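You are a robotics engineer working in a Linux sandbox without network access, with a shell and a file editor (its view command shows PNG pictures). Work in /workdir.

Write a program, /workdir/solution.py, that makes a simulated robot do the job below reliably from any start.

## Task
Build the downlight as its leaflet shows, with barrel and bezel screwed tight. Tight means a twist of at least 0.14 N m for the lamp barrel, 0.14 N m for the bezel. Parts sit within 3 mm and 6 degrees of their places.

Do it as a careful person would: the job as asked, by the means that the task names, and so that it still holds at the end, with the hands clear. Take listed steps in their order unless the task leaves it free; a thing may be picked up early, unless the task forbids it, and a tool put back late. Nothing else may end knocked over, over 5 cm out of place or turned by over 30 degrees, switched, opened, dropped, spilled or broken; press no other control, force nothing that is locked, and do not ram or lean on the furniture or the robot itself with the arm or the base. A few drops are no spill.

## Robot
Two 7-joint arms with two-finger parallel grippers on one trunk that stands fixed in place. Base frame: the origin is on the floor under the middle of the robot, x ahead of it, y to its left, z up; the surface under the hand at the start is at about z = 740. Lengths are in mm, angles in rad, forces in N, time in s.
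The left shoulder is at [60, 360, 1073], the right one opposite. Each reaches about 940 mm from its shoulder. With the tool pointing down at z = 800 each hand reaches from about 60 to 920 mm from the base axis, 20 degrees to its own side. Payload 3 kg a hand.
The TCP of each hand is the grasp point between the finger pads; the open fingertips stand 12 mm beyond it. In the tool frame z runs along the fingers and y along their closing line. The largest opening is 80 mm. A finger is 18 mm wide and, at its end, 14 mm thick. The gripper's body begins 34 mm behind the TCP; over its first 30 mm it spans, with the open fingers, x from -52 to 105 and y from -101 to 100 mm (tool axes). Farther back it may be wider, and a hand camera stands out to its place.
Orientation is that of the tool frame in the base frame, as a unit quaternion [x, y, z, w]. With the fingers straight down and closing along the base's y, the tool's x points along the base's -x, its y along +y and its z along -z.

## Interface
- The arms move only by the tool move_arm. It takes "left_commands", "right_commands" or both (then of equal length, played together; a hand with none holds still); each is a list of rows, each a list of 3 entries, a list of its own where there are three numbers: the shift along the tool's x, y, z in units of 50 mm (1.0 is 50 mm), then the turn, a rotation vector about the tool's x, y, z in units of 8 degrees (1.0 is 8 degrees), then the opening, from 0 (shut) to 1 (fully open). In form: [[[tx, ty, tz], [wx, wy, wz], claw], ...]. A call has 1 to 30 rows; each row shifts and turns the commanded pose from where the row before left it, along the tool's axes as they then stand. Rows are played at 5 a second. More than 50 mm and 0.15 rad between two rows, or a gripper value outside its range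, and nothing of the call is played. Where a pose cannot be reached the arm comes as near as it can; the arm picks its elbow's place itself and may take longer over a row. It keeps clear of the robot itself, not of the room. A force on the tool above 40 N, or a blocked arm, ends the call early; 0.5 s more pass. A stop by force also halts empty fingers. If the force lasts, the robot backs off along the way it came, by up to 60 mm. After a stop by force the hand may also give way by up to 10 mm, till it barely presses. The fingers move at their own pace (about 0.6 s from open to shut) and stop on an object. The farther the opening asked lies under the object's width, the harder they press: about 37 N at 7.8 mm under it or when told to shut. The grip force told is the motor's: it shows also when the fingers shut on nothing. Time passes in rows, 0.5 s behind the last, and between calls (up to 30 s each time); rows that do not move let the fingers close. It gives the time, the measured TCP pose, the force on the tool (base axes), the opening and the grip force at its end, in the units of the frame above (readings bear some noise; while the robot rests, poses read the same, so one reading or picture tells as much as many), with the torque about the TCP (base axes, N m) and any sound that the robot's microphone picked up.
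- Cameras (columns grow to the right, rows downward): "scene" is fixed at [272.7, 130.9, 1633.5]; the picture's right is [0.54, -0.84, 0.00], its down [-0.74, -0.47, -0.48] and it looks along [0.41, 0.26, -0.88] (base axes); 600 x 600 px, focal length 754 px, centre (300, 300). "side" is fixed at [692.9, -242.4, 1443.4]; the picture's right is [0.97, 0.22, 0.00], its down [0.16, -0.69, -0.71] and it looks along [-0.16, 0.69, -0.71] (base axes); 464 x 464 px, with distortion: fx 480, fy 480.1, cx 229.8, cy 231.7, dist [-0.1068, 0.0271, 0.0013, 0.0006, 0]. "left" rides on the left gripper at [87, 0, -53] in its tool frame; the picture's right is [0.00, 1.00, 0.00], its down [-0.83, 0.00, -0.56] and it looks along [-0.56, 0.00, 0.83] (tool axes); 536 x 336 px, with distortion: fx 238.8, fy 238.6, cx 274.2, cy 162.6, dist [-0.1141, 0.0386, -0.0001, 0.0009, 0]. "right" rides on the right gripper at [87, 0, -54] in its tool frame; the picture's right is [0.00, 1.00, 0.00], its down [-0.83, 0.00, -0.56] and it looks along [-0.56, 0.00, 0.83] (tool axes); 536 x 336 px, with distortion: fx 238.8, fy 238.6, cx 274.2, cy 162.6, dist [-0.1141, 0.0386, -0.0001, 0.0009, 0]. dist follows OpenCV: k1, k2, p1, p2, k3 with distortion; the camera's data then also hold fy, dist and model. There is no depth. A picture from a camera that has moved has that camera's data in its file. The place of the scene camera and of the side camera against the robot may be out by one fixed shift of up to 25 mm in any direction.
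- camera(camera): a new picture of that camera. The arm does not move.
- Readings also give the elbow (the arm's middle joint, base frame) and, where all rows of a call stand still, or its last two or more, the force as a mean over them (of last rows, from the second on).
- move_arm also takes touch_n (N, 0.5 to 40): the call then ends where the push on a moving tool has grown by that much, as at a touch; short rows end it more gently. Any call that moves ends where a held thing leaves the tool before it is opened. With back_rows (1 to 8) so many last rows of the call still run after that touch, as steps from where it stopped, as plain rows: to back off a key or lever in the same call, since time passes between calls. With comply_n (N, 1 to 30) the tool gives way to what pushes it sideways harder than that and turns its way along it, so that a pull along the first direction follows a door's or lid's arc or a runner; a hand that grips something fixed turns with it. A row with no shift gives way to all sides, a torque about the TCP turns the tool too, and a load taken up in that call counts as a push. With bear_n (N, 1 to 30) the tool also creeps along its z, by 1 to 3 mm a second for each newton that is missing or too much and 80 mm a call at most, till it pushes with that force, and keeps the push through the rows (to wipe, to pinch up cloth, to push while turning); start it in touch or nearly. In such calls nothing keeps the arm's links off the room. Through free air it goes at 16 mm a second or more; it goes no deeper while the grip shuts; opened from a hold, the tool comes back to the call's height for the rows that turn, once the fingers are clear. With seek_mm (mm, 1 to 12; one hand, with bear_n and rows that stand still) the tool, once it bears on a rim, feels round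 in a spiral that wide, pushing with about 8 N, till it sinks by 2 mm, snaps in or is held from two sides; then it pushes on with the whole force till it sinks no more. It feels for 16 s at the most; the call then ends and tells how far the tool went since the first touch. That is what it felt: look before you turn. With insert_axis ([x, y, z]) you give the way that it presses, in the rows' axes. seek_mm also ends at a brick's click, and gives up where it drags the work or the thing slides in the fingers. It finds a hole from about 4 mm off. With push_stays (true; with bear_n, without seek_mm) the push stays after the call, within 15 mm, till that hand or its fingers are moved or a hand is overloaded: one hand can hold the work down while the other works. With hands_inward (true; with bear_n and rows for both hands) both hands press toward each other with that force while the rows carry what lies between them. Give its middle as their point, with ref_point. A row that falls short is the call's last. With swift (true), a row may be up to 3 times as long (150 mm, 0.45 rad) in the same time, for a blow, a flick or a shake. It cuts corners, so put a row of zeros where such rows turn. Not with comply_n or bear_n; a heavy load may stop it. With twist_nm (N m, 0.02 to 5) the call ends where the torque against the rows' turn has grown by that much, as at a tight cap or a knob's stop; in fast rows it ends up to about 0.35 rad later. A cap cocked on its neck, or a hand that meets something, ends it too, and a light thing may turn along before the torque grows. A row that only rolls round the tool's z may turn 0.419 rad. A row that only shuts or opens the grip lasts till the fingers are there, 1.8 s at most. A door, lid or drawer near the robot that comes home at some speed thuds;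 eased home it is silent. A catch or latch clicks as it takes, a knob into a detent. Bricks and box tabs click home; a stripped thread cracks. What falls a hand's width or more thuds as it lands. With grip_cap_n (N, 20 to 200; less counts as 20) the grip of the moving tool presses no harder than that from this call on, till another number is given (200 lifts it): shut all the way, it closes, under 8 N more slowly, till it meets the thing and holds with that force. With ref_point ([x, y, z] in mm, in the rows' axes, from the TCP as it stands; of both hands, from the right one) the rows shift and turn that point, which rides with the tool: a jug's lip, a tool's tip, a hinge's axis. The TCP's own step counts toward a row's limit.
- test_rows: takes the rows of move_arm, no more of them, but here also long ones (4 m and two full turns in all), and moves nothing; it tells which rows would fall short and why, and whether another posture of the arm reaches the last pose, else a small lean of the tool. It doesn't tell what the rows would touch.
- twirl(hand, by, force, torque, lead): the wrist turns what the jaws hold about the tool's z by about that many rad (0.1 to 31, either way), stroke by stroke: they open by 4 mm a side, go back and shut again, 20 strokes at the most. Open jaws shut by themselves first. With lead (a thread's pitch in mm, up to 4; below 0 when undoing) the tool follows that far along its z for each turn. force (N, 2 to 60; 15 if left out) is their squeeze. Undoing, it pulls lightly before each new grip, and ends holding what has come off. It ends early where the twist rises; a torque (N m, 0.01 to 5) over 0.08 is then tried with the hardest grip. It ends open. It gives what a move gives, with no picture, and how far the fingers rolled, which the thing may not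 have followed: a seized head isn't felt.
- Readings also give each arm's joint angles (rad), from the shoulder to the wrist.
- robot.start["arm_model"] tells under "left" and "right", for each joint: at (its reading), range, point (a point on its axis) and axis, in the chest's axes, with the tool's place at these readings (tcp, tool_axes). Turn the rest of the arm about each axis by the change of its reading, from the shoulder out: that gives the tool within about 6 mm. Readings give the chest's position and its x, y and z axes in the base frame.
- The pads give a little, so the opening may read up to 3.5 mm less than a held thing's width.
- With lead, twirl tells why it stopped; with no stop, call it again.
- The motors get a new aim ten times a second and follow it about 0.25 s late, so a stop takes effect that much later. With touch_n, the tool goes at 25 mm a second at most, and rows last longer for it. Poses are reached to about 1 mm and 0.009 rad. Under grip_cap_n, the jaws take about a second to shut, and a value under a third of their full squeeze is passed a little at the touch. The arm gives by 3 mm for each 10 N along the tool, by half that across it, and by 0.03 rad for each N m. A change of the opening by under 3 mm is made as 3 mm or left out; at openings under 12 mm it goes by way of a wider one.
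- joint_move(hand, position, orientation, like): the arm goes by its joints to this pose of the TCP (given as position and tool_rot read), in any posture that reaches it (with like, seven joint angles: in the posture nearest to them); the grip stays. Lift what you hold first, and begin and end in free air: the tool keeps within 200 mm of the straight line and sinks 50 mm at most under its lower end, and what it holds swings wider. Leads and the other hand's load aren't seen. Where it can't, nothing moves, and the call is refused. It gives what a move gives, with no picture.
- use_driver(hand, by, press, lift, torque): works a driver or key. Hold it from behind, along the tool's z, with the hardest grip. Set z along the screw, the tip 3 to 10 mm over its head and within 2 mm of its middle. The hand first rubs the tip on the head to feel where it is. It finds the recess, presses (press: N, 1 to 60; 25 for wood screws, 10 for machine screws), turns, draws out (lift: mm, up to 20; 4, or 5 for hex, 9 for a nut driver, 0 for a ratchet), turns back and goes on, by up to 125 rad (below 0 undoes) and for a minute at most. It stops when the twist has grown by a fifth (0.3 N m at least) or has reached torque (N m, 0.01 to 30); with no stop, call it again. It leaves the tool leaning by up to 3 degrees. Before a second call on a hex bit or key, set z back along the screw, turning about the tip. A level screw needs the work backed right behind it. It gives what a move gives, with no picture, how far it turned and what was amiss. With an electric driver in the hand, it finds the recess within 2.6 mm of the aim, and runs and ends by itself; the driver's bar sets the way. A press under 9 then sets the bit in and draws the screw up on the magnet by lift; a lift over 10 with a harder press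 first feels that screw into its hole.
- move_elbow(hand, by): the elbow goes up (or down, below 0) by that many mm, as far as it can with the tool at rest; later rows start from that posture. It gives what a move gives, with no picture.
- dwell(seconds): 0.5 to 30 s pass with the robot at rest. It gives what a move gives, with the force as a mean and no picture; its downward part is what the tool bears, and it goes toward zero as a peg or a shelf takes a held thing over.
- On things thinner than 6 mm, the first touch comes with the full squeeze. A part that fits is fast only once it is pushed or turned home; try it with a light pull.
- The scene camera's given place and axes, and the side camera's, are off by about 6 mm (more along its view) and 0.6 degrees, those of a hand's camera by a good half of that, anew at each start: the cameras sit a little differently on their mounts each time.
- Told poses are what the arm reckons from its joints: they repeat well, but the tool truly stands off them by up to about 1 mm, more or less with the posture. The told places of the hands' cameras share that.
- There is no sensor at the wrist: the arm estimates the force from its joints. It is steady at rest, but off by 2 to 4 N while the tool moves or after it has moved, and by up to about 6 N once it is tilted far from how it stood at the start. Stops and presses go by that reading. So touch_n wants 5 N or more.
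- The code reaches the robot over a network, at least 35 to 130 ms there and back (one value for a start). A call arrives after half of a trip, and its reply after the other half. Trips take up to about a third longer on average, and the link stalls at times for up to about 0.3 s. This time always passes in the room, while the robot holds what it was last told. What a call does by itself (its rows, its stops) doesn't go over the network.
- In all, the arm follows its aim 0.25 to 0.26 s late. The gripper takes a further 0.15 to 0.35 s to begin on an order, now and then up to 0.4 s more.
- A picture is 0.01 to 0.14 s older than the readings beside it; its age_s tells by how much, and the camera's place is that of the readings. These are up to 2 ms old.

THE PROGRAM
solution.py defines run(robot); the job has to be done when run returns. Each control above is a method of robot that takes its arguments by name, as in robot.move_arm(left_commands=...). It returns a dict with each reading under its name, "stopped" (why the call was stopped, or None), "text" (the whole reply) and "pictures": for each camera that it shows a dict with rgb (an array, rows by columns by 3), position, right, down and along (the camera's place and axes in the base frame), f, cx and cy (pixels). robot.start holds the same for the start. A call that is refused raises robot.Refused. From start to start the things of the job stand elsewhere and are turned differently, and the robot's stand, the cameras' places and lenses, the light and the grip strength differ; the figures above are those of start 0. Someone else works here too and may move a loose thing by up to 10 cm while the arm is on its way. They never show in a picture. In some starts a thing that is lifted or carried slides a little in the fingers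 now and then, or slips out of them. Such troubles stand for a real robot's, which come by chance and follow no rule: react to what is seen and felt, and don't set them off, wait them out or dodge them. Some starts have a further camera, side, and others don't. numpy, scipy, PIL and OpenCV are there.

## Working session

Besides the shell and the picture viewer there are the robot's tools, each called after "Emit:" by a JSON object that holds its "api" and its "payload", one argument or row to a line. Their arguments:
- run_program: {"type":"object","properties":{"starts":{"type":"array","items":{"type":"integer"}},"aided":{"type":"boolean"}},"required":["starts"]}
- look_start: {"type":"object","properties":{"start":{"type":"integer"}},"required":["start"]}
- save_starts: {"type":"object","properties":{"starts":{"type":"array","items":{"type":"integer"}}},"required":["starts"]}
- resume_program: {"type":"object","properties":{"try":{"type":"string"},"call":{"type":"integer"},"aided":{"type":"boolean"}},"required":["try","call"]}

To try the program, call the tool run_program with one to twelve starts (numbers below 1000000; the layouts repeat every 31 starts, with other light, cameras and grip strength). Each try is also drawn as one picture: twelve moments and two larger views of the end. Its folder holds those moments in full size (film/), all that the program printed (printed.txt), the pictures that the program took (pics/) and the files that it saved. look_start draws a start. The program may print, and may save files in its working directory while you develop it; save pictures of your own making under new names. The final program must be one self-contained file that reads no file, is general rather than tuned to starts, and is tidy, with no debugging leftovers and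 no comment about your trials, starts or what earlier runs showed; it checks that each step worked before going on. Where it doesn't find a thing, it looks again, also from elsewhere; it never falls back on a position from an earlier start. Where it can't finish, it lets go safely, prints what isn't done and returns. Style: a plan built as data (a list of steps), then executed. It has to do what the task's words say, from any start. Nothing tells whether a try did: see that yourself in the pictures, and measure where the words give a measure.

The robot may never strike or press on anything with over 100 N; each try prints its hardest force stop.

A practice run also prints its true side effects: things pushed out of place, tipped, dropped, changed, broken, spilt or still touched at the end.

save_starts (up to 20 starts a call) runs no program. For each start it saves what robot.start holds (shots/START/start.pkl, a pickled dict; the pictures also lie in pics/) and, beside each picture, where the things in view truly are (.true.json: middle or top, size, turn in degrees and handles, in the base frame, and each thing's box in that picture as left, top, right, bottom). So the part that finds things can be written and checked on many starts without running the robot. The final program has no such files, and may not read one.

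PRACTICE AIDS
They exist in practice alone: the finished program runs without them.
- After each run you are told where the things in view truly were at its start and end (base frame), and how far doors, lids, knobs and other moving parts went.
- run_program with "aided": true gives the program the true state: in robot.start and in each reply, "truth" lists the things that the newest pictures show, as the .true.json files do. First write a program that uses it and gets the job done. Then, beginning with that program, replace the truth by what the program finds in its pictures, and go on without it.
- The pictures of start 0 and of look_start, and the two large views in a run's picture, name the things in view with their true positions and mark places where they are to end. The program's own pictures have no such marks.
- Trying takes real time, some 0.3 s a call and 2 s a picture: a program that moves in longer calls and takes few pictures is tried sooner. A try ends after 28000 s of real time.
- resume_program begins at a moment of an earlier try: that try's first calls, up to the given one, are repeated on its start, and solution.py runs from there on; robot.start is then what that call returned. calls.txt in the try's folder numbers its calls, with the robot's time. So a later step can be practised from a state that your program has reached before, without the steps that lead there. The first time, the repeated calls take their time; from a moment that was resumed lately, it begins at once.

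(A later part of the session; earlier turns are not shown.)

```bash
cd /workdir && cat src/a_head.py src/h_scout.py
```

```text
"""Builds the downlight with the left arm, guided by the camera on its hand.

The steps are listed in PLAN at the end. Lengths are in mm, in the base frame unless said otherwise. Yaw, pitch, tilt
and roll are in degrees, joint angles in rad."""
from contextlib import suppress
from dataclasses import dataclass, replace
from itertools import combinations, product

import cv2
import numpy as np
from scipy import ndimage
from scipy.optimize import least_squares, minimize
from scipy.spatial import KDTree
from scipy.spatial.transform import Rotation
from scipy.stats import siegelslopes

TABLE = 740.0
UP = np.array([0.0, 0.0, 1.0])
YAWS = np.arange(-180, 181, 15)
TIP = 13.0   # the fingertips beyond the TCP
# The hand's camera in the tool frame: its place, and its right, down and along as columns.
CAMERA = np.array([87.0, 0.0, -53.0])
CAMERA_AXES = np.array([[0.0, -0.83, -0.56], [1.0, 0.0, 0.0], [0.0, -0.56, 0.83]])


class Failed(Exception):
    """A step cannot be finished."""


class Lost(Exception):
    """Something is not where it was thought to be: the table has to be looked over again."""


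def heading(yaw):
    """The level unit vector that points to yaw (degrees)."""
    return np.array([np.cos(np.radians(yaw)), np.sin(np.radians(yaw)), 0.0])


def attitude(yaw, pitch=0.0):
    """Tool axes for fingers down and the camera facing yaw; pitch swings the fingers that way."""
    return Rotation.from_euler("ZY", [yaw, -pitch], degrees=True).as_matrix() @ np.diag([-1.0, 1.0, -1.0])


SPOKES = np.array([heading(angle) for angle in range(0, 360, 6)])


def bearing(vector):
    return np.degrees(np.arctan2(vector[1], vector[0]))


def apart(one, other):
    """The distance between points as seen from above."""
    return np.linalg.norm(np.asarray(one)[..., :2] - np.asarray(other)[..., :2], axis=-1)


def at_height(point, height):
    return np.array([point[0], point[1], TABLE + height])


def wrap(angle, period=360.0):
    return (angle + period / 2) % period - period / 2


def both_ways(yaw):
    """The yaws of the hand that lie along a line."""
    return wrap(yaw, 180) + np.array([-180, 0, 180])


def turned(points, yaw):
    cos, sin, _ = heading(yaw)
    return points @ np.array([[cos, sin, 0], [-sin, cos, 0], [0, 0, 1]])


def drum(radius, *heights):
    """Points round an upright cylinder at these heights."""
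    return np.concatenate([radius * SPOKES + height * UP for height in heights])


def block(xs, ys, zs):
    return np.array([(x, y, z) for x in xs for y in ys for z in zs], float)


def grid(centre, span, pitch, height):
    """A level square of points, span to each side of the centre and this high above the table."""
    steps = np.arange(-span, span + pitch / 2, pitch)
    x, y = np.meshgrid(centre[0] + steps, centre[1] + steps, indexing="ij")
    return np.dstack([x, y, np.full_like(x, TABLE + height)])


# ---------------------------------------------------------------- the parts


@dataclass(frozen=True, eq=False)
class Edge:
    """The outline of convex solids, given from the centre of a part's top."""
    solids: tuple
    contrast: int = 0             # 1 where it is lighter outside, -1 where darker, 0 for either
    cover: np.ndarray = None      # a solid that hides some of it
    slack: tuple = (9, 9, 9, 4)   # how freely a fit may shift it (mm), turn it (degrees) and widen it (pixels)


@dataclass(frozen=True, eq=False)
class Part:
    """A part as it stands on the table. Heights count from its foot."""
    name: str
    radius: float
    top: float
    edge: Edge = None
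    rims: tuple = ()    # radii of the edges on its top
    rings: tuple = ()   # bands of its top: radii, and the ranges of lightness and of warmth against the table
    foot: tuple = ()    # if its foot looks much like its top: a radius where the foot has an edge, and one where not
    axis: Edge = None   # an outline that tells its axis better than its top does


ANY = (-9, 9)
SINK = Part("heat sink", 26, 40, Edge((drum(20, 0, -7.5),), -1), (20,),
            (((0, 16), (0.05, 0.9), (-0.32, -0.08)), ((22, 26), (-9, -0.33), ANY)))
LED = Part("LED module", 17, 7.5, Edge((drum(17, 0),)), (17, 6.5),
           (((0, 4), ANY, (0.25, 9)), ((10, 15), (0, 0.6), (-0.25, 0))))
BARREL = Part("barrel", 24, 34, Edge((drum(20.2, 0),), 1), (20.5, 22.5),
              (((0, 16), (-9, -0.55), ANY), ((21, 23), (-0.2, 0.3), (-0.2, -0.07)),
               ((25, 28), (-0.5, 0), (-0.08, 0.3))), (23.8, 22.2))
REFLECTOR = Part("reflector", 20, 20, Edge((drum(20, 0, -20),), 1), (20,),
                 (((4, 14), (-0.65, -0.1), (-0.25, 0.3)), ((18, 22), (-0.9, -0.38), ANY)))
LENS = Part("lens", 20, 12, Edge((drum(19.7, 0),)), (20,),
            (((0, 16), (0.05, 0.5), (-0.4, -0.26)), ((22, 26), (-0.35, 0.1), (-0.1, 0.3))), (17.3, 15))
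BEZEL = Part("bezel", 30, 21, Edge((drum(17, -1.7),), 1), (17, 30),
             (((0, 13), (-9, -0.5), ANY), ((20, 27), (0, 0.8), (-0.3, -0.1))))
CLIPS = (Part("first clip", 13, 20), Part("second clip", 13, 20))
ROUND = (LED, LENS, SINK, BEZEL, BARREL, REFLECTOR)
# The heat sink's two pockets, with x along the line through them.
POCKETS = Edge(tuple(block((20 * side, 32 * side), (-9, 9), (-16, -40)) for side in (-1, 1)), 1,
               np.r_[drum(25, -8, -40), drum(20, 0)], (0.03, 0.03, 30, 1))
BLACK_BODY = (drum(25, 0, 32), block((-32, 32), (-9, 9), (0, 24)))   # of the heat sink, from its foot
# A clip is reckoned from the middle of its orange paddle, with x to the paddle's tip and the leg pointing down.
PADDLE = block((-10.2, 10.2), (-7, 7), (-2.7, 2.7))
STEEL = np.r_[block(range(-24, -12, 2), (-6.2, 6.2), [0]), block([-27], (-6.5, 0, 6.5), range(-14, 0, 2))]
CLIP_LENGTH, CLIP_MIDDLE = 39.0, -9.3
PADDLE_REACH, PADDLE_HEIGHT = 55.4, 28.0   # of a clip in the heat sink


@dataclass(frozen=True)
class Lie:
    """A way in which a part comes to rest: the height that a clip's paddle seems to be at, the tilt and the roll."""
    height: float
    tilt: float = 0
    roll: float = 0


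LEVEL = Lie(20)
CLIP_LIES = (LEVEL, Lie(7.7, 16), Lie(10.5, 0, 90), Lie(10.5, 0, -90), Lie(5, 0, 180))
ON_ITS_SIDE, UPSIDE_DOWN, ON_THE_LAMP = Lie(0, 0, 90), Lie(0, 0, 180), Lie(SINK.top)




# ---------------------------------------------------------------- where things are

# Places to look the table over from: mm from the leaflet, mm from the wall, yaw.
CORNERS = ((120, 170, -60), (120, 400, 60), (310, 400, 60), (310, 170, -60))
SIDES = ((200, 150, -90), (210, 290, 0), (200, 480, 90))


class Scout:
    """Keeps track of the loose parts and of the lamp: the heat sink, once it has its place, with all that is on it."""

    def __init__(self, hand):
        self.hand, self.pilot, self.eye = hand, Pilot(hand), Eye(hand)
        self.room = self.pilot.room
        self.places = {}                         # of the parts on the table
        self.to_fit = [*CLIPS, *ROUND]
        self.lifted = None                       # the last part picked up, which may have fallen over
        self.begun = False                       # whether anything has been brought to the lamp
        self.lamp, self.crown = Place(np.zeros(3)), SINK
        self.gauged = np.zeros(3)                # where the lamp stood when its yaw was measured
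        self.filled = []                         # the sides of the heat sink that have their clip
        self.views, self.groups = [], []         # of the last survey
        self.calibrated = False

    def explore(self):
        """Finds the bounds of the table and everything on it."""
        self.hand.park_other()
        views = []
        for station, pitch in (([602, 300, 1047], -34), ([680, 300, 1047], -12)):
            self.pilot.travel(station, [0, pitch, -0.5])
            views.append(self.eye.look())
        self.room.chart(views, self.eye.table)
        views += self.overview(CORNERS)
        self.room.chart(views, self.eye.table)
        self.survey(views)
        self.room.chart(self.views, self.eye.table)
        print("room", self.room.wall, self.room.back, self.room.front)  #DBG

    def tour(self, stations, postures):
        """Takes a picture at each of the stations in each of the postures."""
        views = []
        for posture in postures:
            for station in stations(*posture[:2]):
                self.pilot.travel(station, posture)
                views.append(self.eye.look())
        return views

    def overview(self, spots):
        """Takes a picture of the table from high over each of the spots, or from as near to it as the arm reaches."""
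        def stations(yaw, pitch):
            return [[room.back - back - short, room.wall - wall, TABLE + 300] - attitude(yaw, pitch) @ CAMERA]

        room, views = self.room, []
        for back, wall, yaw in spots:
            for short in (0, 30, 60, 90):
                postures = self.pilot.postures(stations, [yaw, yaw / 2, 0], [-25], 80, near=yaw)
                if len(postures):
                    views += self.tour(stations, postures[:1])
                    break
        return views

    def three_sides(self, stations):
        """A posture each for the stations from the right, the front and the left, as far as there is room."""
        return [posture for yaw in (-95, 0, 95)
                for posture in self.pilot.postures(stations, yaw + YAWS[9:16], [0, -15], 80, near=yaw)[:1]]

    def survey(self, views=()):
        """Finds the lamp and all loose parts, looking again from elsewhere if one is missing."""
        views = list(views) or self.overview(CORNERS)
        try:
            self.pick_out(views)
        except Lost:
            print("   again")  #DBG
            self.pick_out(views + self.overview(SIDES))

    def pick_out(self, views):
        """Finds the lamp and all loose parts in these views."""
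        held = self.hand.hold and self.hand.hold.part
        self.pick_out_round(views, held)
        self.pick_out_clips(views, held)
        self.mark()
        if self.lifted in ROUND and self.lifted in self.to_fit and not held:
            self.trace(views, self.lifted)
        print("survey", {part.name: (place.top, place.yaw) for part, place in self.places.items()}, self.lamp)  #DBG

    def pick_out_round(self, views, held):
        """Finds the lamp, by its paddles once it has both, and the round parts that stand upright.

        A part that has fallen may cover another. That one keeps its place till it is looked at for picking up."""
        eye, taken = self.eye, []
        if len(self.filled) == 2:
            pairs = list(combinations(eye.search_paddles(views, self.room), 2))
            if not pairs:
                raise Lost("the lamp is not to be seen")
            pair = min(pairs, key=lambda two: abs(apart(*two) - 2 * PADDLE_REACH))
            self.lamp.top = at_height(np.mean(pair, 0), self.crown.top)
            taken.append(self.lamp.top)
        loose = [part for part in ROUND if part is not held and (part in self.to_fit or part is SINK and not taken)]
        tops = eye.search(views, loose, self.room, taken, self.places)
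        fallen, covered = self.lifted if self.lifted in self.to_fit and not held else None, {}
        for part in [part for part in loose if part not in tops and part is not fallen]:
            if not (fallen and part in self.places):
                raise Lost(f"the {part.name} is not to be seen")
            covered[part] = self.places[part]
        self.views, self.groups = views, [(top, eye.sightings(views, part, top, 15)) for part, top in tops.items()]
        adjusted = adjust(self.groups, None if self.calibrated else eye.mount) if tops else []
        self.places = {**covered, **{part: Place(at_height(top, part.top)) for part, top in zip(tops, adjusted)}}
        if SINK in tops and SINK not in self.to_fit:
            self.lamp.top = self.places.pop(SINK).top

    def pick_out_clips(self, views, held):
        """Finds the clips in the lamp, the loose ones and their holder. One that is not in the holder comes first."""
        found = self.eye.search_paddles(views, self.room)
        seated = [paddle for paddle in found if self.begun and self.sits(paddle)]
        if any(apart(*two) > PADDLE_REACH for two in combinations(seated, 2)):
            self.filled = [0, 180]
        elif seated and not self.filled:
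            self.filled = [0]
        self.follow_paddles(seated)
        clips = [clip for clip in self.missing_clips() if clip is not held]
        loose = [paddle for paddle in found
                 if all(np.linalg.norm(paddle - self.pocket(side)) > 12 for side in self.filled)][:len(clips)]
        if len(loose) < len(clips):
            raise Lost("a clip is not to be seen")
        for clip, paddle in zip(clips, sorted(loose, key=lambda paddle: -abs(paddle[2] - TABLE - LEVEL.height))):
            self.places[clip] = Place(paddle, 0, None)
            if abs(paddle[2] - TABLE - clip.top) < 4:
                yaw = clip_yaw(views, paddle, self.eye.table)
                self.places[clip] = Place(at_height(paddle, clip.top), yaw)
                self.room.posts["holder"] = posts(paddle, yaw, range(-89, 0, 21), 26, 16)

    def trace(self, views, part):
        """Finds a round part that has left the hand, whichever way up it is.

        If a second look does not show it on the table either, it is taken to lie on the lamp."""
        spot = self.places[part].top if part in self.places else self.eye.search_stray(views, self.room)
        if spot is not None:
            self.places[part] = Place(at_height(spot, part.top), 0, None)
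        elif len(views) > len(CORNERS) and part is not SINK:
            self.places[part] = Place(self.lamp.top + part.top * UP, 0, ON_THE_LAMP)
        else:
            raise Lost(f"the {part.name} is not to be seen")
        self.mark()

    def follow_paddles(self, found):
        """Takes the lamp's yaw from the paddles that belong to it. Returns how far it has turned clockwise."""
        lamp = self.lamp
        ends = [end for end in found if abs(apart(end, lamp.top) - PADDLE_REACH) < 6]
        if not ends or not self.filled:
            return 0.0
        period = 360 / len(self.filled)
        turn = np.mean([wrap(lamp.yaw + self.filled[0] - bearing(end - lamp.top) - 60, period) + 60 for end in ends])
        lamp.yaw -= turn
        return turn

    def calibrate(self):
        """Looks at one part from three sides to learn how the camera sits on the hand."""
        def stations(yaw, _):
            return [top + 90 * UP + 40 * heading(yaw), top + 60 * UP]

        choices = []
        for part in (SINK, LED, LENS, BEZEL):
            top = self.places[part].top
            choices.append((part, top, self.three_sides(stations)))
            if len(choices[-1][2]) == 3:
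                break
        part, top, postures = max(choices, key=lambda choice: len(choice[2]))
        views = self.tour(stations, postures)
        self.eye.align(self.views + views)
        sightings = self.eye.sightings(views, part, top, 15)
        top = adjust([(top, 3 * sightings), *self.groups], self.eye.mount)[0]
        print("mount", part.name, self.eye.mount, self.eye.shift, len(views), np.array([np.linalg.norm(view.project(top) - pixel) for view, pixel in sightings]))  #DBG
        if sum(np.linalg.norm(view.project(top) - pixel) < 1.5 for view, pixel in sightings) < 4:
            raise Lost(f"the {part.name} is not where it was")
        self.calibrated = True
        self.pick_out(self.views)

    def examine(self, part):
        """Looks at a part from three sides to see how it lies, from farther back if there is no room over it."""
        def stations(yaw, _):
            return [guess + 75 * UP + ahead * heading(yaw)]

        guess, views = self.places[part].top, []
        for ahead in (25, -30, -70):
            if len(views) < 2:
                views += self.tour(stations, self.three_sides(stations))
        if not views:
            raise Failed(f"the {part.name} is out of reach")
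        place = self.eye.place_of(views, part, guess)
        print("examined", part.name, place)  #DBG
        if place is None:
            raise Lost(f"the {part.name} is not where it was")
        self.places[part] = place
        self.mark()

    def pocket(self, side):
        """Where the paddle of the clip on this side of the heat sink belongs."""
        return at_height(self.lamp.top + PADDLE_REACH * heading(self.lamp.yaw + side), PADDLE_HEIGHT)

    def sits(self, paddle):
        """Whether a paddle is that of a clip in a pocket, however the lamp is turned."""
        return abs(apart(paddle, self.lamp.top) - PADDLE_REACH) < 5 and -5 < paddle[2] - TABLE - PADDLE_HEIGHT < 3

    def missing_clips(self):
        return CLIPS[len(self.filled):]

    def mark(self):
        """Tells the room where the parts are."""
        for name in (*ROUND, *CLIPS, "lamp"):
            self.room.posts.pop(name, None)
        for part, place in self.places.items():
            steps, height = ((0, -18), 23) if part in CLIPS else ((0,), place.top[2] - TABLE)
            self.room.posts[part] = posts(place.top, place.yaw, steps, part.radius, height)
        lamp = self.lamp
        if SINK not in self.to_fit:
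            self.room.posts["lamp"] = np.concatenate([posts(lamp.top, 0, [0], 32, max(46, self.crown.top))] + [
                posts(lamp.top, lamp.yaw + side, (36, 55), 14, 33) for side in self.filled])

    def find_lamp(self, yaw, crown):
        """Measures where the lamp stands and how it is turned, taking its top to be this crown. Returns the views."""
        hand, lamp = self.hand, self.lamp
        guess = at_height(lamp.top, crown.top)

        def stations(yaw, _):
            steep = guess + 100 * UP + 45 * heading(yaw)
            return [steep] if hand.hold and crown is not SINK else [steep, guess + 75 * UP]

        views = self.tour(stations, [self.pilot.best(stations, yaw + YAWS[6:19], [0, 15], hand.opening, near=yaw)])
        top = self.eye.locate(views, crown, guess)
        print("   lamp", top, None if top is None else top - guess)  #DBG
        if top is None or abs(top[2] - guess[2]) > 5:
            raise Lost(f"the {crown.name} is not where it should be")
        lamp.top, self.crown = at_height(top, crown.top), crown
        if crown.axis:
            middle, _, share = sight(views[0], crown.axis, lamp.top)
            print("   axis", middle - lamp.top, round(share, 2))  #DBG
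            lamp.top = middle if share > 0.6 else lamp.top
        known = apart(top, self.gauged) < 5
        if crown is SINK and not (known and hand.hold):
            guesses = lamp.yaw + np.arange(-12, 13, 4) if self.filled or known and self.begun else range(0, 180, 4)
            lamp.yaw += wrap(pockets_yaw(views, top, guesses) - lamp.yaw, 180)
            self.gauged = top
            print("   yaw", round(lamp.yaw, 1))  #DBG
        self.mark()
        return views

    def across(self):
        """The hand's yaw, near its present one, for looking at the lamp across the line of its pockets."""
        return wrap(self.lamp.yaw + 90 - self.hand.yaw / 2, 180) + self.hand.yaw / 2

    def lookout(self, yaw):
        """Where the hand sees the lamp's top and, however the lamp is turned, one of its paddles."""
        return self.lamp.top + 85 * UP + 15 * heading(yaw)

    def watch(self, posture):
        """Looks at the lamp from above. Returns how far it has turned clockwise since the last look."""
        lamp = self.lamp
        self.pilot.travel(self.lookout(posture[0]), posture, ("lamp",))
        view = self.eye.look()
        top = self.eye.locate([view], self.crown, lamp.top)
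        if top is None:
            raise Lost("the lamp is not where it was")
        print("   moved", top - lamp.top)  #DBG
        lamp.top = at_height(top, self.crown.top)
        patches = paddles(view, grid(top, 85, 0.5, PADDLE_HEIGHT), self.eye.table)
        turn = self.follow_paddles([patch.mean(0) for patch in patches])
        print("   turned", round(turn, 1))  #DBG
        return turn
```

```bash
cd /workdir && cat src/b_arm.py src/c_hand.py src/d_room.py
```

```text
# ---------------------------------------------------------------- the arm and the hand

SHOULDER = np.array([60.0, 360.0])
# Spheres round the links of the upright left arm: joint, x, y, z from the shoulder, radius.
LINKS = np.array([
    (1, 0, -70, 0, 65), (1, 0, 0, 130, 62), (2, 0, 0, 200, 58), (2, 40, -30, 280, 62), (2, 82, -58, 316, 64),
    (3, 82, 58, 316, 64), (3, 40, 30, 360, 62), (3, 0, 0, 410, 58), (4, 0, 0, 470, 58), (4, 0, -30, 520, 52),
    (4, 0, -70, 580, 35), (4, 0, -80, 640, 40), (4, 0, -72, 700, 62), (4, 0, -20, 700, 55), (5, 0, 12, 700, 54),
    (5, -88, 0, 700, 52), (5, -88, 0, 655, 50), (6, -88, 0, 770, 46)], float)
# Spheres round the gripper's body and camera: x, y, z in the tool frame, radius.
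BODY = np.array(
    [(x, y, -43, 9) for x in (-12, 12) for y in np.linspace(-93, 93, 9)]
    + [(x, y, -100, 10) for x in (-20, 20) for y in (-92, 92)]
    + [(-42, y, z, 10) for y in (-8, 8) for z in (-53, -72)]
    + [(x, y, z, 8) for x in (85, 105) for y in (-8, 8) for z in (-54, -76)] + [(55, 0, -66, 18)], float)
# Spheres round one finger, with y counted from its pad.
FINGER = np.array([(x, y, z, 4) for x in (-5, 5) for y, z in ((4, 9), (10, 9), (12, -2), (18, -14), (23, -26))], float)


class Kinematics:
    """The left arm's model. Its methods take many postures at once."""

    def __init__(self, start):
        model = start["arm_model"]["left"]
        chest, axes = np.array(start["chest position"]), np.array(start["chest axes"])
        self.at, self.range = np.array(model["at"]), np.array(model["range"])
        self.point = chest + np.array(model["point"]) @ axes
        self.axis = np.array(model["axis"]) @ axes
        self.axis /= np.linalg.norm(self.axis, axis=1, keepdims=True)
        self.tcp, self.tool = chest + np.array(model["tcp"]) @ axes, (np.array(model["tool_axes"]) @ axes).T
        self.shoulder = self.point[0]
        self.link = LINKS[:, 0].astype(int)
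        turn, shift = self.frames(np.zeros((1, 7)))
        self.centres = np.einsum("kji,kj->ki", turn[0, self.link], self.shoulder + LINKS[:, 1:4] - shift[0, self.link])

    def frames(self, q):
        """How each link is turned and shifted from where the model has it."""
        turn, shift = np.tile(np.eye(3), (len(q), 1, 1)), np.zeros((len(q), 3))
        turns, shifts = [], []
        for i in range(7):
            step = Rotation.from_rotvec(np.outer(q[:, i] - self.at[i], self.axis[i])).as_matrix()
            shift = shift + np.einsum("nij,nj->ni", turn, self.point[i] - step @ self.point[i])
            turn = turn @ step
            turns.append(turn)
            shifts.append(shift)
        return np.stack(turns, 1), np.stack(shifts, 1)

    def solve(self, position, yaw, pitch, swivel):
        """Joint angles for these poses with the third joint at swivel, and which of them are reached.

        Yaws a full turn apart count as different postures of the wrist."""
        position = np.atleast_2d(position)
        yaw, pitch, swivel, _ = np.broadcast_arrays(yaw, pitch, swivel, position[:, 0])
        want = Rotation.from_euler("ZY", np.c_[yaw, -pitch], degrees=True).as_matrix() @ attitude(0)
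        away = position - self.shoulder
        azimuth = np.arctan2(away[:, 1], away[:, 0])
        q = np.tile([0.0, 0.5, 0.0, 2.0, 0.0, 0.7, 0.0], (len(yaw), 1))
        q[:, 0], q[:, 2], q[:, 4] = -azimuth - 0.9 * swivel, swivel, -0.6 * swivel
        q[:, 6] = np.radians(yaw) - azimuth + 0.6 * swivel
        free = [0, 1, 3, 4, 5, 6]
        for _ in range(25):
            turn, shift = self.frames(q)
            tcp = turn[:, 6] @ self.tcp + shift[:, 6]
            twist = Rotation.from_matrix(want @ (turn[:, 6] @ self.tool).transpose(0, 2, 1)).as_rotvec()
            error = np.c_[(position - tcp) / 300, twist]
            if np.abs(error).max() < 1e-4:
                break
            axis = np.einsum("nkij,kj->nki", turn, self.axis)
            lever = tcp[:, None] - np.einsum("nkij,kj->nki", turn, self.point) - shift
            rate = np.concatenate([np.cross(axis, lever) / 300, axis], 2)[:, free]
            step = np.linalg.solve(rate @ rate.transpose(0, 2, 1) + 1e-4 * np.eye(6), rate @ error[..., None])[..., 0]
            q[:, free] += step * np.minimum(1, 0.4 / np.abs(step).max(1, keepdims=True).clip(1e-9))
            q = np.clip(q, self.range[:, 0] + 0.08, self.range[:, 1] - 0.08)
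        return q, np.abs(error).max(1) < 1e-3

    def spheres(self, q, opening):
        """Centres and radii of the spheres round the links, the gripper's body and the fingers."""
        turn, shift = self.frames(q)
        links = np.einsum("nkij,kj->nki", turn[:, self.link], self.centres) + shift[:, self.link]
        finger = FINGER + [0, opening / 2, 0, 0]
        hand = np.r_[BODY, finger, finger * [1, -1, 1, 1]]
        placed = np.einsum("nij,kj->nki", turn[:, 6], self.tcp + hand[:, :3] @ self.tool.T) + shift[:, 6, None]
        return np.concatenate([links, placed], 1), np.r_[LINKS[:, 4], hand[:, 3]]


@dataclass
class Hold:
    """How a part sits in the hand."""
    part: Part
    width: float
    corners: np.ndarray         # round it, in the tool frame
    twist: float = 0            # its yaw less that of the hand
    pitch: float = 0            # the hand's pitch at which it is level
    offset: np.ndarray = None   # its foot from the TCP at that pitch: forward, sideways, up
    view: "View" = None         # taken as it was gripped
    face: np.ndarray = None     # a grid over its top at that time


class Hand:
    """The left hand. Rows are relative, so it keeps track of the pose that it was last told."""

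    def __init__(self, robot):
        self.robot = robot
        self.opening, self.yaw = 80.0, 0.0
        self.hold = None
        self.read(robot.start)
        self.resync()

    def read(self, reply):
        self.position = np.array(reply["left_position"], float)
        self.tool = Rotation.from_quat(reply["left_tool_rot"]).as_matrix()
        self.joints = np.array(reply["left_joint angles"], float)
        self.force = np.array(reply["left_contact_force"], float)
        self.torque = reply["left_ft_torque"][2]
        self.width = reply["left_gripper_width"]

    def went_through(self, reply):
        """Takes in the reply to a move and tells whether it ran to its end."""
        self.read(reply)
        if reply["stopped"]:
            self.resync()
        if self.hold and (self.width < self.hold.width - 4 or "left the tool" in str(reply["stopped"])):
            name, self.hold = self.hold.part.name, None
            raise Lost(f"the {name} slips out of the fingers")
        return not reply["stopped"]

    def resync(self):
        """Takes the measured pose for the told one."""
        self.aim, self.axes = self.position.copy(), self.tool.copy()
        self.yaw += wrap(np.degrees(np.arctan2(-self.tool[0, 1], self.tool[1, 1])) - self.yaw)
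        self.pitch = np.degrees(np.arctan2(self.tool[:, 2] @ heading(self.yaw), -self.tool[2, 2]))

    def rows(self, position, yaw, step):
        """The rows, none longer than step, that lead on to this position and yaw."""
        turn = Rotation.from_matrix(self.axes.T @ attitude(yaw, self.pitch)).as_rotvec()
        count = int(max(np.linalg.norm(position - self.aim) / step, np.linalg.norm(turn) / 0.145)) + 1
        rows = []
        for left in range(count, 0, -1):
            shift = np.round(self.axes.T @ (position - self.aim) / left, 1)
            self.aim = self.aim + self.axes @ shift
            self.axes = self.axes @ Rotation.from_rotvec(turn / count).as_matrix()
            rows.append([(shift / 50).tolist(), (np.degrees(turn) / count / 8).tolist(), self.opening / 80])
        self.yaw = yaw
        return rows

    def glide(self, *positions, yaw=None, step=25.0, **options):
        """Goes in straight lines through the positions. Returns False if it was stopped."""
        rows = [row for position in positions for row in self.rows(position, self.yaw if yaw is None else yaw, step)]
        for first in range(0, len(rows), 30):
            if not self.went_through(self.robot.move_arm(left_commands=rows[first:first + 30], **options)):
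                return False
        return True

    def jaws(self, opening):
        self.opening = float(np.clip(opening, 0, 80))
        self.went_through(self.robot.move_arm(left_commands=[[[0, 0, 0], [0, 0, 0], self.opening / 80]]))

    def hop(self, pose, joints):
        """Goes by the joints to a pose: x, y, z, yaw, pitch."""
        reply = self.robot.joint_move(hand="left", position=pose[:3].tolist(), like=joints.tolist(),
                                      orientation=Rotation.from_matrix(attitude(*pose[3:5])).as_quat().tolist())
        if not self.went_through(reply):
            raise Failed(f"the arm was stopped on its way ({reply['stopped']})")
        self.resync()
        self.yaw, self.pitch = pose[3:5]

    def park_other(self):
        """Takes the right hand out of the way."""
        start = self.robot.start
        way = np.array([450.0, -330.0, 1100.0]) - start["right_position"]
        shift = Rotation.from_quat(start["right_tool_rot"]).inv().apply(way) / 12 / 50
        self.robot.move_arm(right_commands=[[shift.tolist(), [0, 0, 0], 1.0]] * 12)


# ---------------------------------------------------------------- keeping clear of the room

LEAFLET_LEAN, LEAFLET_MARGIN = np.radians(36), 8
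SWIVELS = (-1.3, -0.9, -0.5, -0.1, 0.3)        # angles of the third joint, which set the elbow's place
SWIVEL_PER_TURN = 0.0036                       # how the arm shifts that joint for each degree that the hand turns
HOP = np.array([150, 150, 150, 60, 30, 0.6])   # the most that a pose changes in one move by the joints


def is_bare(tones):
    """Whether these tones, counted from the table's, are those of the table in light or in shade."""
    light, warm, green = tones.transpose(2, 0, 1)
    return (np.hypot(warm, 1.5 * green) < 0.06) & (light > -1)


def carve(views, points, table, grain=5):
    """Which points of a grid some view shows the bare table through, and which are seen but hide it in all views.

    What is narrower than grain steps of the grid is passed over."""
    bare, shown = np.zeros((2, *points.shape[:2]), bool)
    for view in views:
        tones, seen = view.at(points)
        bare |= seen & is_bare(cv2.GaussianBlur(tones - table, (0, 0), 0.8))
        shown |= seen
    bare = ndimage.binary_closing(ndimage.binary_opening(bare), np.ones((grain, grain)))
    return bare, shown & ~bare


def posts(point, yaw, steps, radius, height):
    """A row of posts, these steps from a point along yaw."""
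    return np.array([(*(point + step * heading(yaw))[:2], radius, height) for step in steps])


class Room:
    """What the arm must keep clear of. Things are posts: x, y, radius, height."""

    def __init__(self, wall):
        self.wall, self.front, self.back = wall, 0.0, 830.0
        self.planes = np.array([[0.0, -1.0, 0.0, wall]])
        self.posts = {}

    def chart(self, views, table):
        """Reads the room off where the views show the table to be bare."""
        points = grid((600, 300), 520, 4, 0)
        self.chart_bounds(views, points, table)
        self.chart_things(views, points, table)

    def chart_bounds(self, views, points, table):
        """Finds the wall, the leaflet and the table's front edge."""
        labels, _ = ndimage.label(carve(views, points, table)[0])
        bare = labels == np.bincount(labels[labels > 0]).argmax()
        x, y = points[..., 0], points[..., 1]
        self.wall = np.percentile(np.where(bare, y, 0).max(1)[np.abs(x[:, 0] - 580) < 120], 70)
        lanes = np.abs(y[0] - self.wall + 285) < 155
        self.front = np.median(np.where(bare, x, np.inf).min(0)[lanes])
        slant, offset = siegelslopes(np.where(bare, x, 0).max(0)[lanes], y[0, lanes])
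        self.back = offset + slant * (self.wall - 285)
        leaflet = np.r_[np.array([-1, slant]) / np.hypot(1, slant) * np.cos(LEAFLET_LEAN), np.sin(LEAFLET_LEAN)]
        self.planes = np.array([[0, -1, 0, self.wall], [*leaflet, -leaflet @ [offset, 0, TABLE] - LEAFLET_MARGIN]])

    def chart_things(self, views, points, table):
        """Finds what is not part of the job: tall clutter, low litter and the tape across the table."""
        def note(name, feet, radius, height):
            self.posts[name] = np.c_[feet[:, :2], np.tile([radius, height], (len(feet), 1))]

        x, y = points[..., 0], points[..., 1]
        beside_leaflet = (y < self.wall - 515) & (x < self.back + 20)
        region = (self.on_table(points) | beside_leaflet) & (y > self.wall - 680) & (x > self.front + 40)
        parts = [name for name in self.posts if name not in ("clutter", "litter", "tape")]
        region &= self.gap(points.reshape(-1, 3), parts).reshape(x.shape) > 8
        low, high = (ndimage.binary_opening(region & carve(views, points + height * UP, table)[1], np.ones((8, 8)))
                     for height in (0, 70))
        clutter = ndimage.binary_propagation(low, mask=low | high)
        note("clutter", points[::3, ::3][clutter[::3, ::3]], 11, 100)
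        hidden = carve(views, points, table, 1)[1]
        tape = ndimage.binary_dilation(ndimage.binary_opening(hidden, np.ones((60, 1))))
        note("tape", points[region & tape][::4], 3, -50)
        litter = region & hidden & ~tape & ~ndimage.binary_dilation(clutter, iterations=4)
        note("litter", points[ndimage.binary_opening(litter, np.ones((3, 3)))][::3], 14, 13)

    def on_table(self, points):
        """Which points are over the table, between its front edge, the wall and the leaflet."""
        feet = points * [1, 1, 0] + TABLE * UP
        return ((feet @ self.planes[:, :3].T + self.planes[:, 3]).min(-1) > 10) & (points[..., 0] > self.front)

    def area(self, span, pitch, height):
        """A grid over the middle of the table."""
        return grid((self.back - 230, self.wall - 290), span, pitch, height)

    def gap(self, points, names):
        """How far the points are from the things named, as seen from above."""
        things = np.concatenate([np.zeros((0, 4)), *(self.posts[name] for name in names)])
        return (apart(points[:, None], things) - things[:, 2]).min(1, initial=1000)

    def margin(self, points):
        """How far the points are from being too near the bounds or the clutter for the hand to work there."""
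        wall, leaflet = ((points * [1, 1, 0] + TABLE * UP) @ self.planes[:, :3].T + self.planes[:, 3]).T
        distance = apart(points, SHOULDER)
        return np.min([wall - 145, leaflet - 80, points[:, 0] - self.front - 60, distance - 340, 720 - distance,
                       self.gap(points, ["clutter"]) - 85], 0)

    def clearance(self, centres, radii, spared=()):
        """The least gap between each set of spheres and the room.

        The fingers may touch the table and what is spared. Litter may be flat, so it never closes the gap."""
        gap = (centres @ self.planes[:, :3].T + self.planes[:, 3]).min(-1) - radii
        underside, bulky = centres[..., 2] - radii - TABLE, np.arange(len(radii)) < len(LINKS) + len(BODY)
        gap = np.where(bulky, np.minimum(gap, underside), gap)
        for name, thing in self.posts.items():
            low = (underside < 150) & (bulky | (name not in spared))
            if len(thing) and low.any():
                points, ranks = centres[low], np.arange(1, 6)[:len(thing)]
                nearest = thing[KDTree(thing[:, :2]).query(points[:, :2], ranks)[1]]
                side, above = apart(points[:, None], nearest) - nearest[..., 2], points[:, 2:] - TABLE - nearest[..., 3]
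                distance = np.hypot(side.clip(0), above.clip(0)) + np.maximum(side, above).clip(None, 0)
                distance = distance.min(-1) - np.broadcast_to(radii, low.shape)[low]
                gap[low] = np.minimum(gap[low], distance.clip(-9) + 12 if name == "litter" else distance)
        return gap.min(-1)


class Pilot:
    """Chooses postures and ways that keep the whole arm clear. A pose is x, y, z, yaw, pitch, swivel."""

    def __init__(self, hand):
        self.hand, self.arm = hand, Kinematics(hand.robot.start)
        centres, radii = self.arm.spheres(hand.joints[None], 80)
        self.room = Room(max(530, (centres[0, :, 1] + radii).max() + 5))

    def check(self, poses, opening, spared=()):
        """The joint angles and the clearance at each pose. One that is out of reach has none."""
        joints, reached = self.arm.solve(poses[:, :3], *poses[:, 3:].T)
        return joints, np.where(reached, self.room.clearance(*self.arm.spheres(joints, opening), spared), -100)

    def postures(self, stations, yaws, pitches, opening, spared=(), near=0, sweep=(0,), swing=()):
        """Each yaw, pitch and swivel that is clear at all of stations(yaw, pitch), the best first.

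        sweep lists the clockwise turns that the hand is to make from there, swing the pitches that it is to take."""
        options = np.array(list(product(yaws, pitches, SWIVELS)), float).reshape(-1, 3)
        if not len(options):
            return options
        poses = np.array([[*station, yaw - turn, pitch, swivel + turn * SWIVEL_PER_TURN]
                          for yaw, first, swivel in options for pitch in (first, *swing)
                          for station in stations(yaw, pitch) for turn in sweep])
        joints, gap = self.check(poses, opening, spared)
        wrist_straight = bool(swing) & (joints[:, 5] < 0.2)
        gap = np.where(wrist_straight, 0, gap).reshape(len(options), -1).min(1)
        order = np.argsort(np.abs(options - [near, 0, -0.5]) @ [0.02, 0.4, 4] - gap.clip(None, 25))
        return options[order][gap[order] > 2]

    def best(self, *wishes, **more):
        postures = self.postures(*wishes, **more)
        if not len(postures):
            raise Failed("there is no room for the hand")
        return postures[0]

    def travel(self, position, posture, spared=()):
        """Goes to a pose in short hops: straight if that is clear, else by way of the middle of the table."""
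        hand, room = self.hand, self.room
        here = np.r_[hand.position, hand.yaw, hand.pitch, hand.joints[2]]
        goals = np.array([np.r_[position, posture[:2], swivel] for swivel in (posture[2], *SWIVELS)])
        goal = goals[np.argmax(self.check(goals, hand.opening, spared)[1] > 0)]
        enough = min(15, self.check(np.array([here, goal]), hand.opening, spared)[1].min() - 1)
        middle = [room.back - 220, room.wall - 260, TABLE + 210]
        best = -np.inf
        for swivel in (None, -0.5, 0.0, 0.4, -0.9):
            via = [] if swivel is None else [np.r_[middle, end[3], 0, swivel] for end in (here, goal)]
            legs = zip([here, *via], [*via, goal])
            poses = np.concatenate([np.linspace(a, b, 3 * int((np.abs(b - a) / HOP).max()) + 4)[1:] for a, b in legs])
            joints, gaps = self.check(poses, hand.opening, spared)
            if gaps.min() > best:
                best, way = gaps.min(), zip(poses[2::3], joints[2::3])
            if best > max(enough, 2):
                break
        if best < 15: print("   travel gap", round(best, 1), swivel, goal)  #DBG
        if best < 0: print("   NO WAY", here, goal, self.check(np.array([here, goal]), hand.opening, spared), gaps)  #DBG
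        if best < 0:
            raise Lost("there is no clear way for the arm")
        for pose, joints in way:
            hand.hop(pose, joints)
```

```bash
cd /workdir && sed -n 295,350p src/i_job.py; cat src/g_eye.py; cat exp_perch2.py; cat dbg.py; cat perch.py
```

```text
            held_up = hand.position[2] - target[2] + down > 1.2
            if held_up:
                break
        hand.glide(hand.position - lag + 0.3 * UP)
        return held_up

    def let_go(self, spare=12):
        hand = self.hand
        width, hand.hold = hand.hold.width, None
        hand.jaws(width + spare)
        hand.glide(hand.aim + 60 * UP)

    def set_down(self, spot, posture):
        """Lowers what the hand holds till it stands on the table."""
        height = 15 - self.hand.hold.offset[2]
        self.pilot.travel(at_height(spot, height + 70), posture)
        self.lower(at_height(spot, height - 5), height - LOWEST)

    def free_place(self, pitch, twist=None, swing=()):
        """A free place for what the hand holds, and a posture of this pitch for putting it there.

        With a twist, there is to be room for tipping it over with the hand turned by that much."""
        hand, room = self.hand, self.room
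        spots = room.area(250, 25, 0).reshape(-1, 3)
        margin = np.minimum(room.margin(spots), room.gap(spots, room.posts) - 60)
        for spot in spots[np.argsort(apart(spots, hand.position) / 50 - margin.clip(None, 30))[:40]]:
            def stations(yaw, pitch):
                high, _, low = approach(spot, LOWEST + 2, pitch)
                return [station + step * heading(yaw) for station in (high, low) for step in (-12, 12)]

            yaws = YAWS
            if twist is not None:
                tipping = self.pilot.postures(stations, YAWS, TIPPING[:1], opening_for(CLIP_LENGTH), sweep=(-12, 12))
                yaws = wrap(np.unique(tipping[:, 0]) - twist)
            postures = self.pilot.postures(stations, yaws, [pitch], 80, near=hand.yaw, swing=swing)
            if len(postures):
                print("lay down", spot, postures[0])  #DBG
                return spot, postures[0]
        raise Failed(f"there is no place for the {hand.hold.part.name}")

    def lay_down(self, pitch, twist=None):
        """Leaves what the hand holds on a free place, opening the jaws fully as it may tip over."""
        self.set_down(*self.free_place(pitch, twist))
        self.let_go(80)

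    def site_margin(self, spots, yaw):
        """How much room is left if the lamp stands on these spots with its pockets along yaw."""
        room = self.room
        things = [name for name in room.posts if name not in ("lamp", SINK)]
        gaps = [room.gap(spots + step * heading(yaw), things) - reach
                for step, reach in ((-PADDLE_REACH, 34), (0, 45), (PADDLE_REACH, 34))]
        return np.min([room.margin(spots), *gaps], 0)

    def slide_lamp(self, part):
        """Slides the lamp a little way off a part, holding it by the heat sink or by the barrel once that is on."""
        hand, lamp, room = self.hand, self.lamp, self.room
@dataclass
class Place:
    """Where the centre of a part's top is, and how the part is turned."""
    top: np.ndarray
    yaw: float = 0.0
    lie: Lie = LEVEL   # None for a part that may have fallen and has yet to be examined

    def settled(self):
        """Whether a clip is as high as its lie would have it."""
        return abs(self.top[2] - TABLE - self.lie.height) < 3

    def level_pitch(self, yaw, pitch):
        """The hand's pitch at which the part is level, once gripped at this yaw and pitch."""
        return pitch + self.lie.tilt * np.cos(np.radians(yaw - self.yaw))


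class Eye:
    """Takes pictures with the hand's camera and finds parts in them."""

    def __init__(self, hand):
        self.hand = hand
        self.mount = np.zeros(6)   # shared by all views, so that calibrating corrects the earlier ones too
        self.shift = np.zeros(3)
        self.table = None          # the tones of the bare table

    def look(self):
        hand = self.hand
        view = View(hand.robot.camera(camera="left")["pictures"]["left"], hand.position, hand.width, self.mount)
        view.place = view.place - self.shift
        if hand.hold:
            view.hide(hand.hold.corners)
        if self.table is None:
            tones, seen = view.at(grid((580, 320), 100, 4, 0))
            self.table = np.median(tones[seen], 0)
        return view

    def align(self, views):
        """Takes out the fixed shift between the told places of the camera and of the TCP."""
        terms = np.concatenate([np.c_[view.axes, np.eye(3)] for view in views] + [[0.3 * np.eye(6)[5]]])
        levers = np.concatenate([view.place - view.tcp for view in views] + [[0]])
        shift = np.linalg.lstsq(terms, levers, rcond=None)[0][3:]
        self.shift = self.shift + shift
        for view in views:
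            view.place = view.place - shift

    def sightings(self, views, part, guess, span):
        """Each view that shows the part within span of the guess, with the pixel of its top's centre."""
        points = grid(guess, span + 52, 1.5, guess[2] - TABLE)
        found = []
        for view in views:
            score = np.nan_to_num(likeness(view, part, points, self.table), nan=-1) * (apart(points, guess) < span)
            if score.max() > 0.15:
                fit = sight(view, part.edge, points.reshape(-1, 3)[score.argmax()])
                if fit[2] < 0.7:
                    fit = max(fit, sight(view, part.edge, guess), key=lambda fit: fit[2])
                top, _, share = fit
                if share > max(0.4, 0.9 - score.max()):
                    found.append((view, view.project(top)))
            print("     sight", part.name, round(score.max(), 2), (round(share, 2), top) if score.max() > .15 else None)  #DBG
        return found

    def locate(self, views, part, guess, span=15):
        """The centre of the part's top near the guess, or None."""
        if part in CLIPS:
            points = grid(guess, span + 20, 0.4, guess[2] - TABLE)
            found = [(view, view.project(patch.mean(0))) for view in views
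                     for patch in paddles(view, points, self.table) if apart(patch.mean(0), guess) < span]
        else:
            found = self.sightings(views, part, guess, span)
        return adjust([(guess, found)])[0] if found else None

    def place_of(self, views, part, guess):
        """Where a part near the guess is and how it lies, or None."""
        if part in CLIPS:
            paddle = self.locate(views, part, guess, 22)
            return None if paddle is None else Place(paddle, *clip_pose(views, paddle, self.table))
        found = self.sightings(views, part, guess, 22)
        top = adjust([(guess, found)])[0]
        foot_up = part.foot and sharpness(views, top, part.foot[0]) > 1.5 * sharpness(views, top, part.foot[1])
        print("   upright?", len(found), len(views), top - guess, [round(sharpness(views, top, r), 3) for r in part.foot])  #DBG
        if len(found) > len(views) / 2 and -3 < top[2] - guess[2] < 5 and not foot_up:
            return Place(at_height(top, part.top))
        place = Place(*drum_pose(views, part, top, self.table))
        return place if apart(place.top, guess) < 45 else None

    def agreement(self, views, part, points):
        """How well the views agree on the part's top being at each point of a grid."""
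        scores = np.array([likeness(view, part, points, self.table) for view in views])
        peaks, seen = ndimage.maximum_filter(np.nan_to_num(scores, nan=-9), (1, 9, 9)), np.isfinite(scores)
        return ndimage.uniform_filter((peaks * seen).sum(0) / (seen.sum(0) + 0.3), 5)

    def search(self, views, parts, room, taken, before):
        """Where the tops of those parts are that the views show on the table, away from the taken places.

        The part that fits best gets its place first. The place where a part was before counts a little more."""
        points, scores, tops = room.area(350, 1.5, 0), {}, {}
        for part in parts:
            scores[part] = self.agreement(views, part, points + part.top * UP) * room.on_table(points)
            if part in before:
                scores[part][apart(points, before[part].top) < 10] += 0.12
        while scores:
            for score, place in product(scores.values(), [*taken, *tops.values()]):
                score[apart(points, place) < 35] = 0
            part = max(scores, key=lambda part: scores[part].max())
            score = scores.pop(part)
            print("   search", part.name, round(score.max(), 2), points.reshape(-1, 3)[score.argmax()])  #DBG
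            if score.max() > 0.4:
                tops[part] = at_height(points.reshape(-1, 3)[score.argmax()], part.top)
        return tops

    def search_stray(self, views, room):
        """Where something that the room does not know of hides the table, or None."""
        points = room.area(350, 3, 14)
        looks = [view.at(points) for view in views]
        hidden = sum(seen & ~is_bare(tones - self.table) for tones, seen in looks)
        share = hidden / (sum(seen for _, seen in looks) + 0.3) * room.on_table(points)
        for name in room.posts:
            share[share > 0] *= room.gap(points[share > 0], [name]) > 3
        bulk = ndimage.gaussian_filter(share ** 2, 3.5)
        print("   stray", round(bulk.max(), 2), points.reshape(-1, 3)[bulk.argmax()])  #DBG
        return points.reshape(-1, 3)[bulk.argmax()] if bulk.max() > 0.45 else None

    def search_paddles(self, views, room):
        """The middles of the paddles on the table, those that most views agree on first."""
        points = room.area(350, 1.5, 15)
        seen = [(view, patch.mean(0)) for view in views for patch in paddles(view, points, self.table)]
        seen, found = [(view, spot) for view, spot in seen if room.on_table(spot)], []
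        while seen:
            guesses = [view.place + (spot - view.place) * (view.place[2] - TABLE - height) / (view.place[2] - spot[2])
                       for view, spot in seen for height in (15, 5, 25, 10, 20, 30)]
            near = np.array([[np.linalg.norm(view.project(guess) - view.project(spot)) for view, spot in seen]
                             for guess in guesses])
            best = (8 - near).clip(0).sum(1).argmax()
            agreeing = [(view, view.project(spot)) for (view, spot), miss in zip(seen, near[best]) if miss < 8]
            found.append(adjust([(guesses[best], agreeing)])[0])
            print("   paddle at", found[-1], len(agreeing))  #DBG
            seen = [sighting for sighting, miss in zip(seen, near[best]) if miss >= 8]
        return found


_set_in = Builder.set_in
_dropped = set()


def _drop_in(self, fit):
    hand = self.hand
    if fit.part in _dropped or fit.part in (REFLECTOR, LENS):
        return _set_in(self, fit)
    _dropped.add(fit.part)
    rng = np.random.default_rng(int(self.lamp.top[0] * 10) + len(_dropped))
    off = rng.uniform(0, 9 if fit.part not in CLIPS else 20) * heading(rng.uniform(0, 360))
    spot = at_height(self.lamp.top + off, self.crown.top + fit.grip + rng.uniform(8, 14))
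    posture = self.pilot.best(lambda *_: [spot, spot + 60 * UP], YAWS, [hand.pitch], 80, ("lamp",), near=hand.yaw)
    self.pilot.travel(spot + 60 * UP, posture)
    hand.glide(spot)
    hand.hold = None
    hand.jaws(80)
    print("DROPPED", fit.part.name, off, spot[2] - TABLE)
    raise Lost("dropped")


Builder.set_in = _drop_in


import pickle, time, builtins, traceback
_f=open("out.txt","w"); _log=[]; _calls=[]; _n=[0]
np.set_printoptions(suppress=True,precision=2,linewidth=220,legacy='1.25')
def print(*a):
    builtins.print(*a,file=_f,flush=True)
    if str(a[0]).startswith('Stopped'): builtins.print(*a)
class _Spy:
    def __init__(s,r): s._r=r; s.start=r.start; s.Refused=r.Refused; s.last={}
    def __getattr__(s,name):
        def call(**k):
            r=getattr(s._r,name)(**k); _n[0]+=1
            if r.get('stopped'): print('      STOP',name,r['stopped'],r['text'][:160].replace('\n',' '))
            if 'left_position' in r: s.last=r
            _calls.append((name,k,{a:b for a,b in r.items() if a not in('pictures','truth','text')}))
            if name=='camera':
                p=dict(r['pictures'][k['camera']]); p['rgb']=cv2.imencode('.png',p['rgb'])[1]
                _log.append(dict(call=_n[0],pic=p,truth=r.get('truth'),pos=s.last.get('left_position'),rot=s.last.get('left_tool_rot'),opening=s.last.get('left_gripper_width')))
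                print('     pic',len(_log)-1,'call',_n[0],*[(t['name'].split()[-1],*map(int,t['centre']),int(t['yaw']),t['tilt']) for t in r.get('truth') or [] if t['name']=='heat sink' or (t['name']=='spring clip' and t['tilt']>1) or (t['centre'][2]>(757 if 'clip' in t['name'] else 764.5) and t['name'].split()[-1] in('clip','module','barrel','reflector','lens','bezel'))])
            return r
        return call
_run=run
def run(robot):
    try: _run(_Spy(robot))
    except Exception: print('Stopped CRASH',traceback.format_exc())
    pickle.dump(_log,open('log.pkl','wb')); pickle.dump(({a:b for a,b in robot.start.items() if a!='pictures'},_calls),open('calls.pkl','wb'))
import sys,re,pickle
for run in sys.argv[1:]:
    log=pickle.load(open(f'runs/{run}/log.pkl','rb'))
    print('####',run)
    want=None
    N={'first':'spring clip','second':'spring clip','LED':'led module','barrel':'lamp barrel','reflector':'reflector','lens':'frosted lens','bezel':'bezel'}
    last=None; T={}
    for l in open(f'runs/{run}/out.txt'):
        l=l.rstrip()
        m=re.match(r'\s+pic (\d+) call (\d+)',l)
        if m:
            for t in log[int(m[1])]['truth'] or []: T[t['name']]=t
            if want and any(t['name']==want for t in log[int(m[1])]['truth'] or []):
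                t,s=T[want],T['heat sink']
                if want=='spring clip':
                    cs=[c for c in log[int(m[1])]['truth'] if c['name']==want and not (c['centre'][2]==754 and c['tilt']<1) and not (c['centre'][2]==762 and c['tilt']<6)]
                    if not cs: continue
                    t=cs[0]
                st=(int(t['centre'][0]-s['centre'][0]),int(t['centre'][1]-s['centre'][1]),int(t['centre'][2]-740),t['tilt'])
                if st[2]<110 and (last is None or max(abs(a-b) for a,b in zip(st,last))>3): print(f' <{st[0]},{st[1]},{st[2]} t{st[3]} @{m[2]}>',end=''); last=st
        elif l.startswith('DROPPED'):
            want=N[l.split()[1]]; last=None; print('\n'+l.split()[1],end='')
        elif l.startswith('Step'): want=None
        elif 'Looking again' in l and 'dropped' not in l: print(' [',l.split(': ')[1][:45],']',end='')
        elif 'Taking' in l: print(' OFF',end='')
        elif 'Sliding' in l: print(' SLIDE',end='')
        elif l.startswith('seize'): print(' s'+re.search(r' (\d) \[',l)[1],end='')
        elif l.startswith('examined'): print(' ex'+('None' if 'None' in l else re.search(r'roll=(-?\d+)',l)[1]),end='')
        elif 'STOP' in l and 'touch' not in l: print(' {',l.strip()[5:70],'}',end='')
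    print()
```

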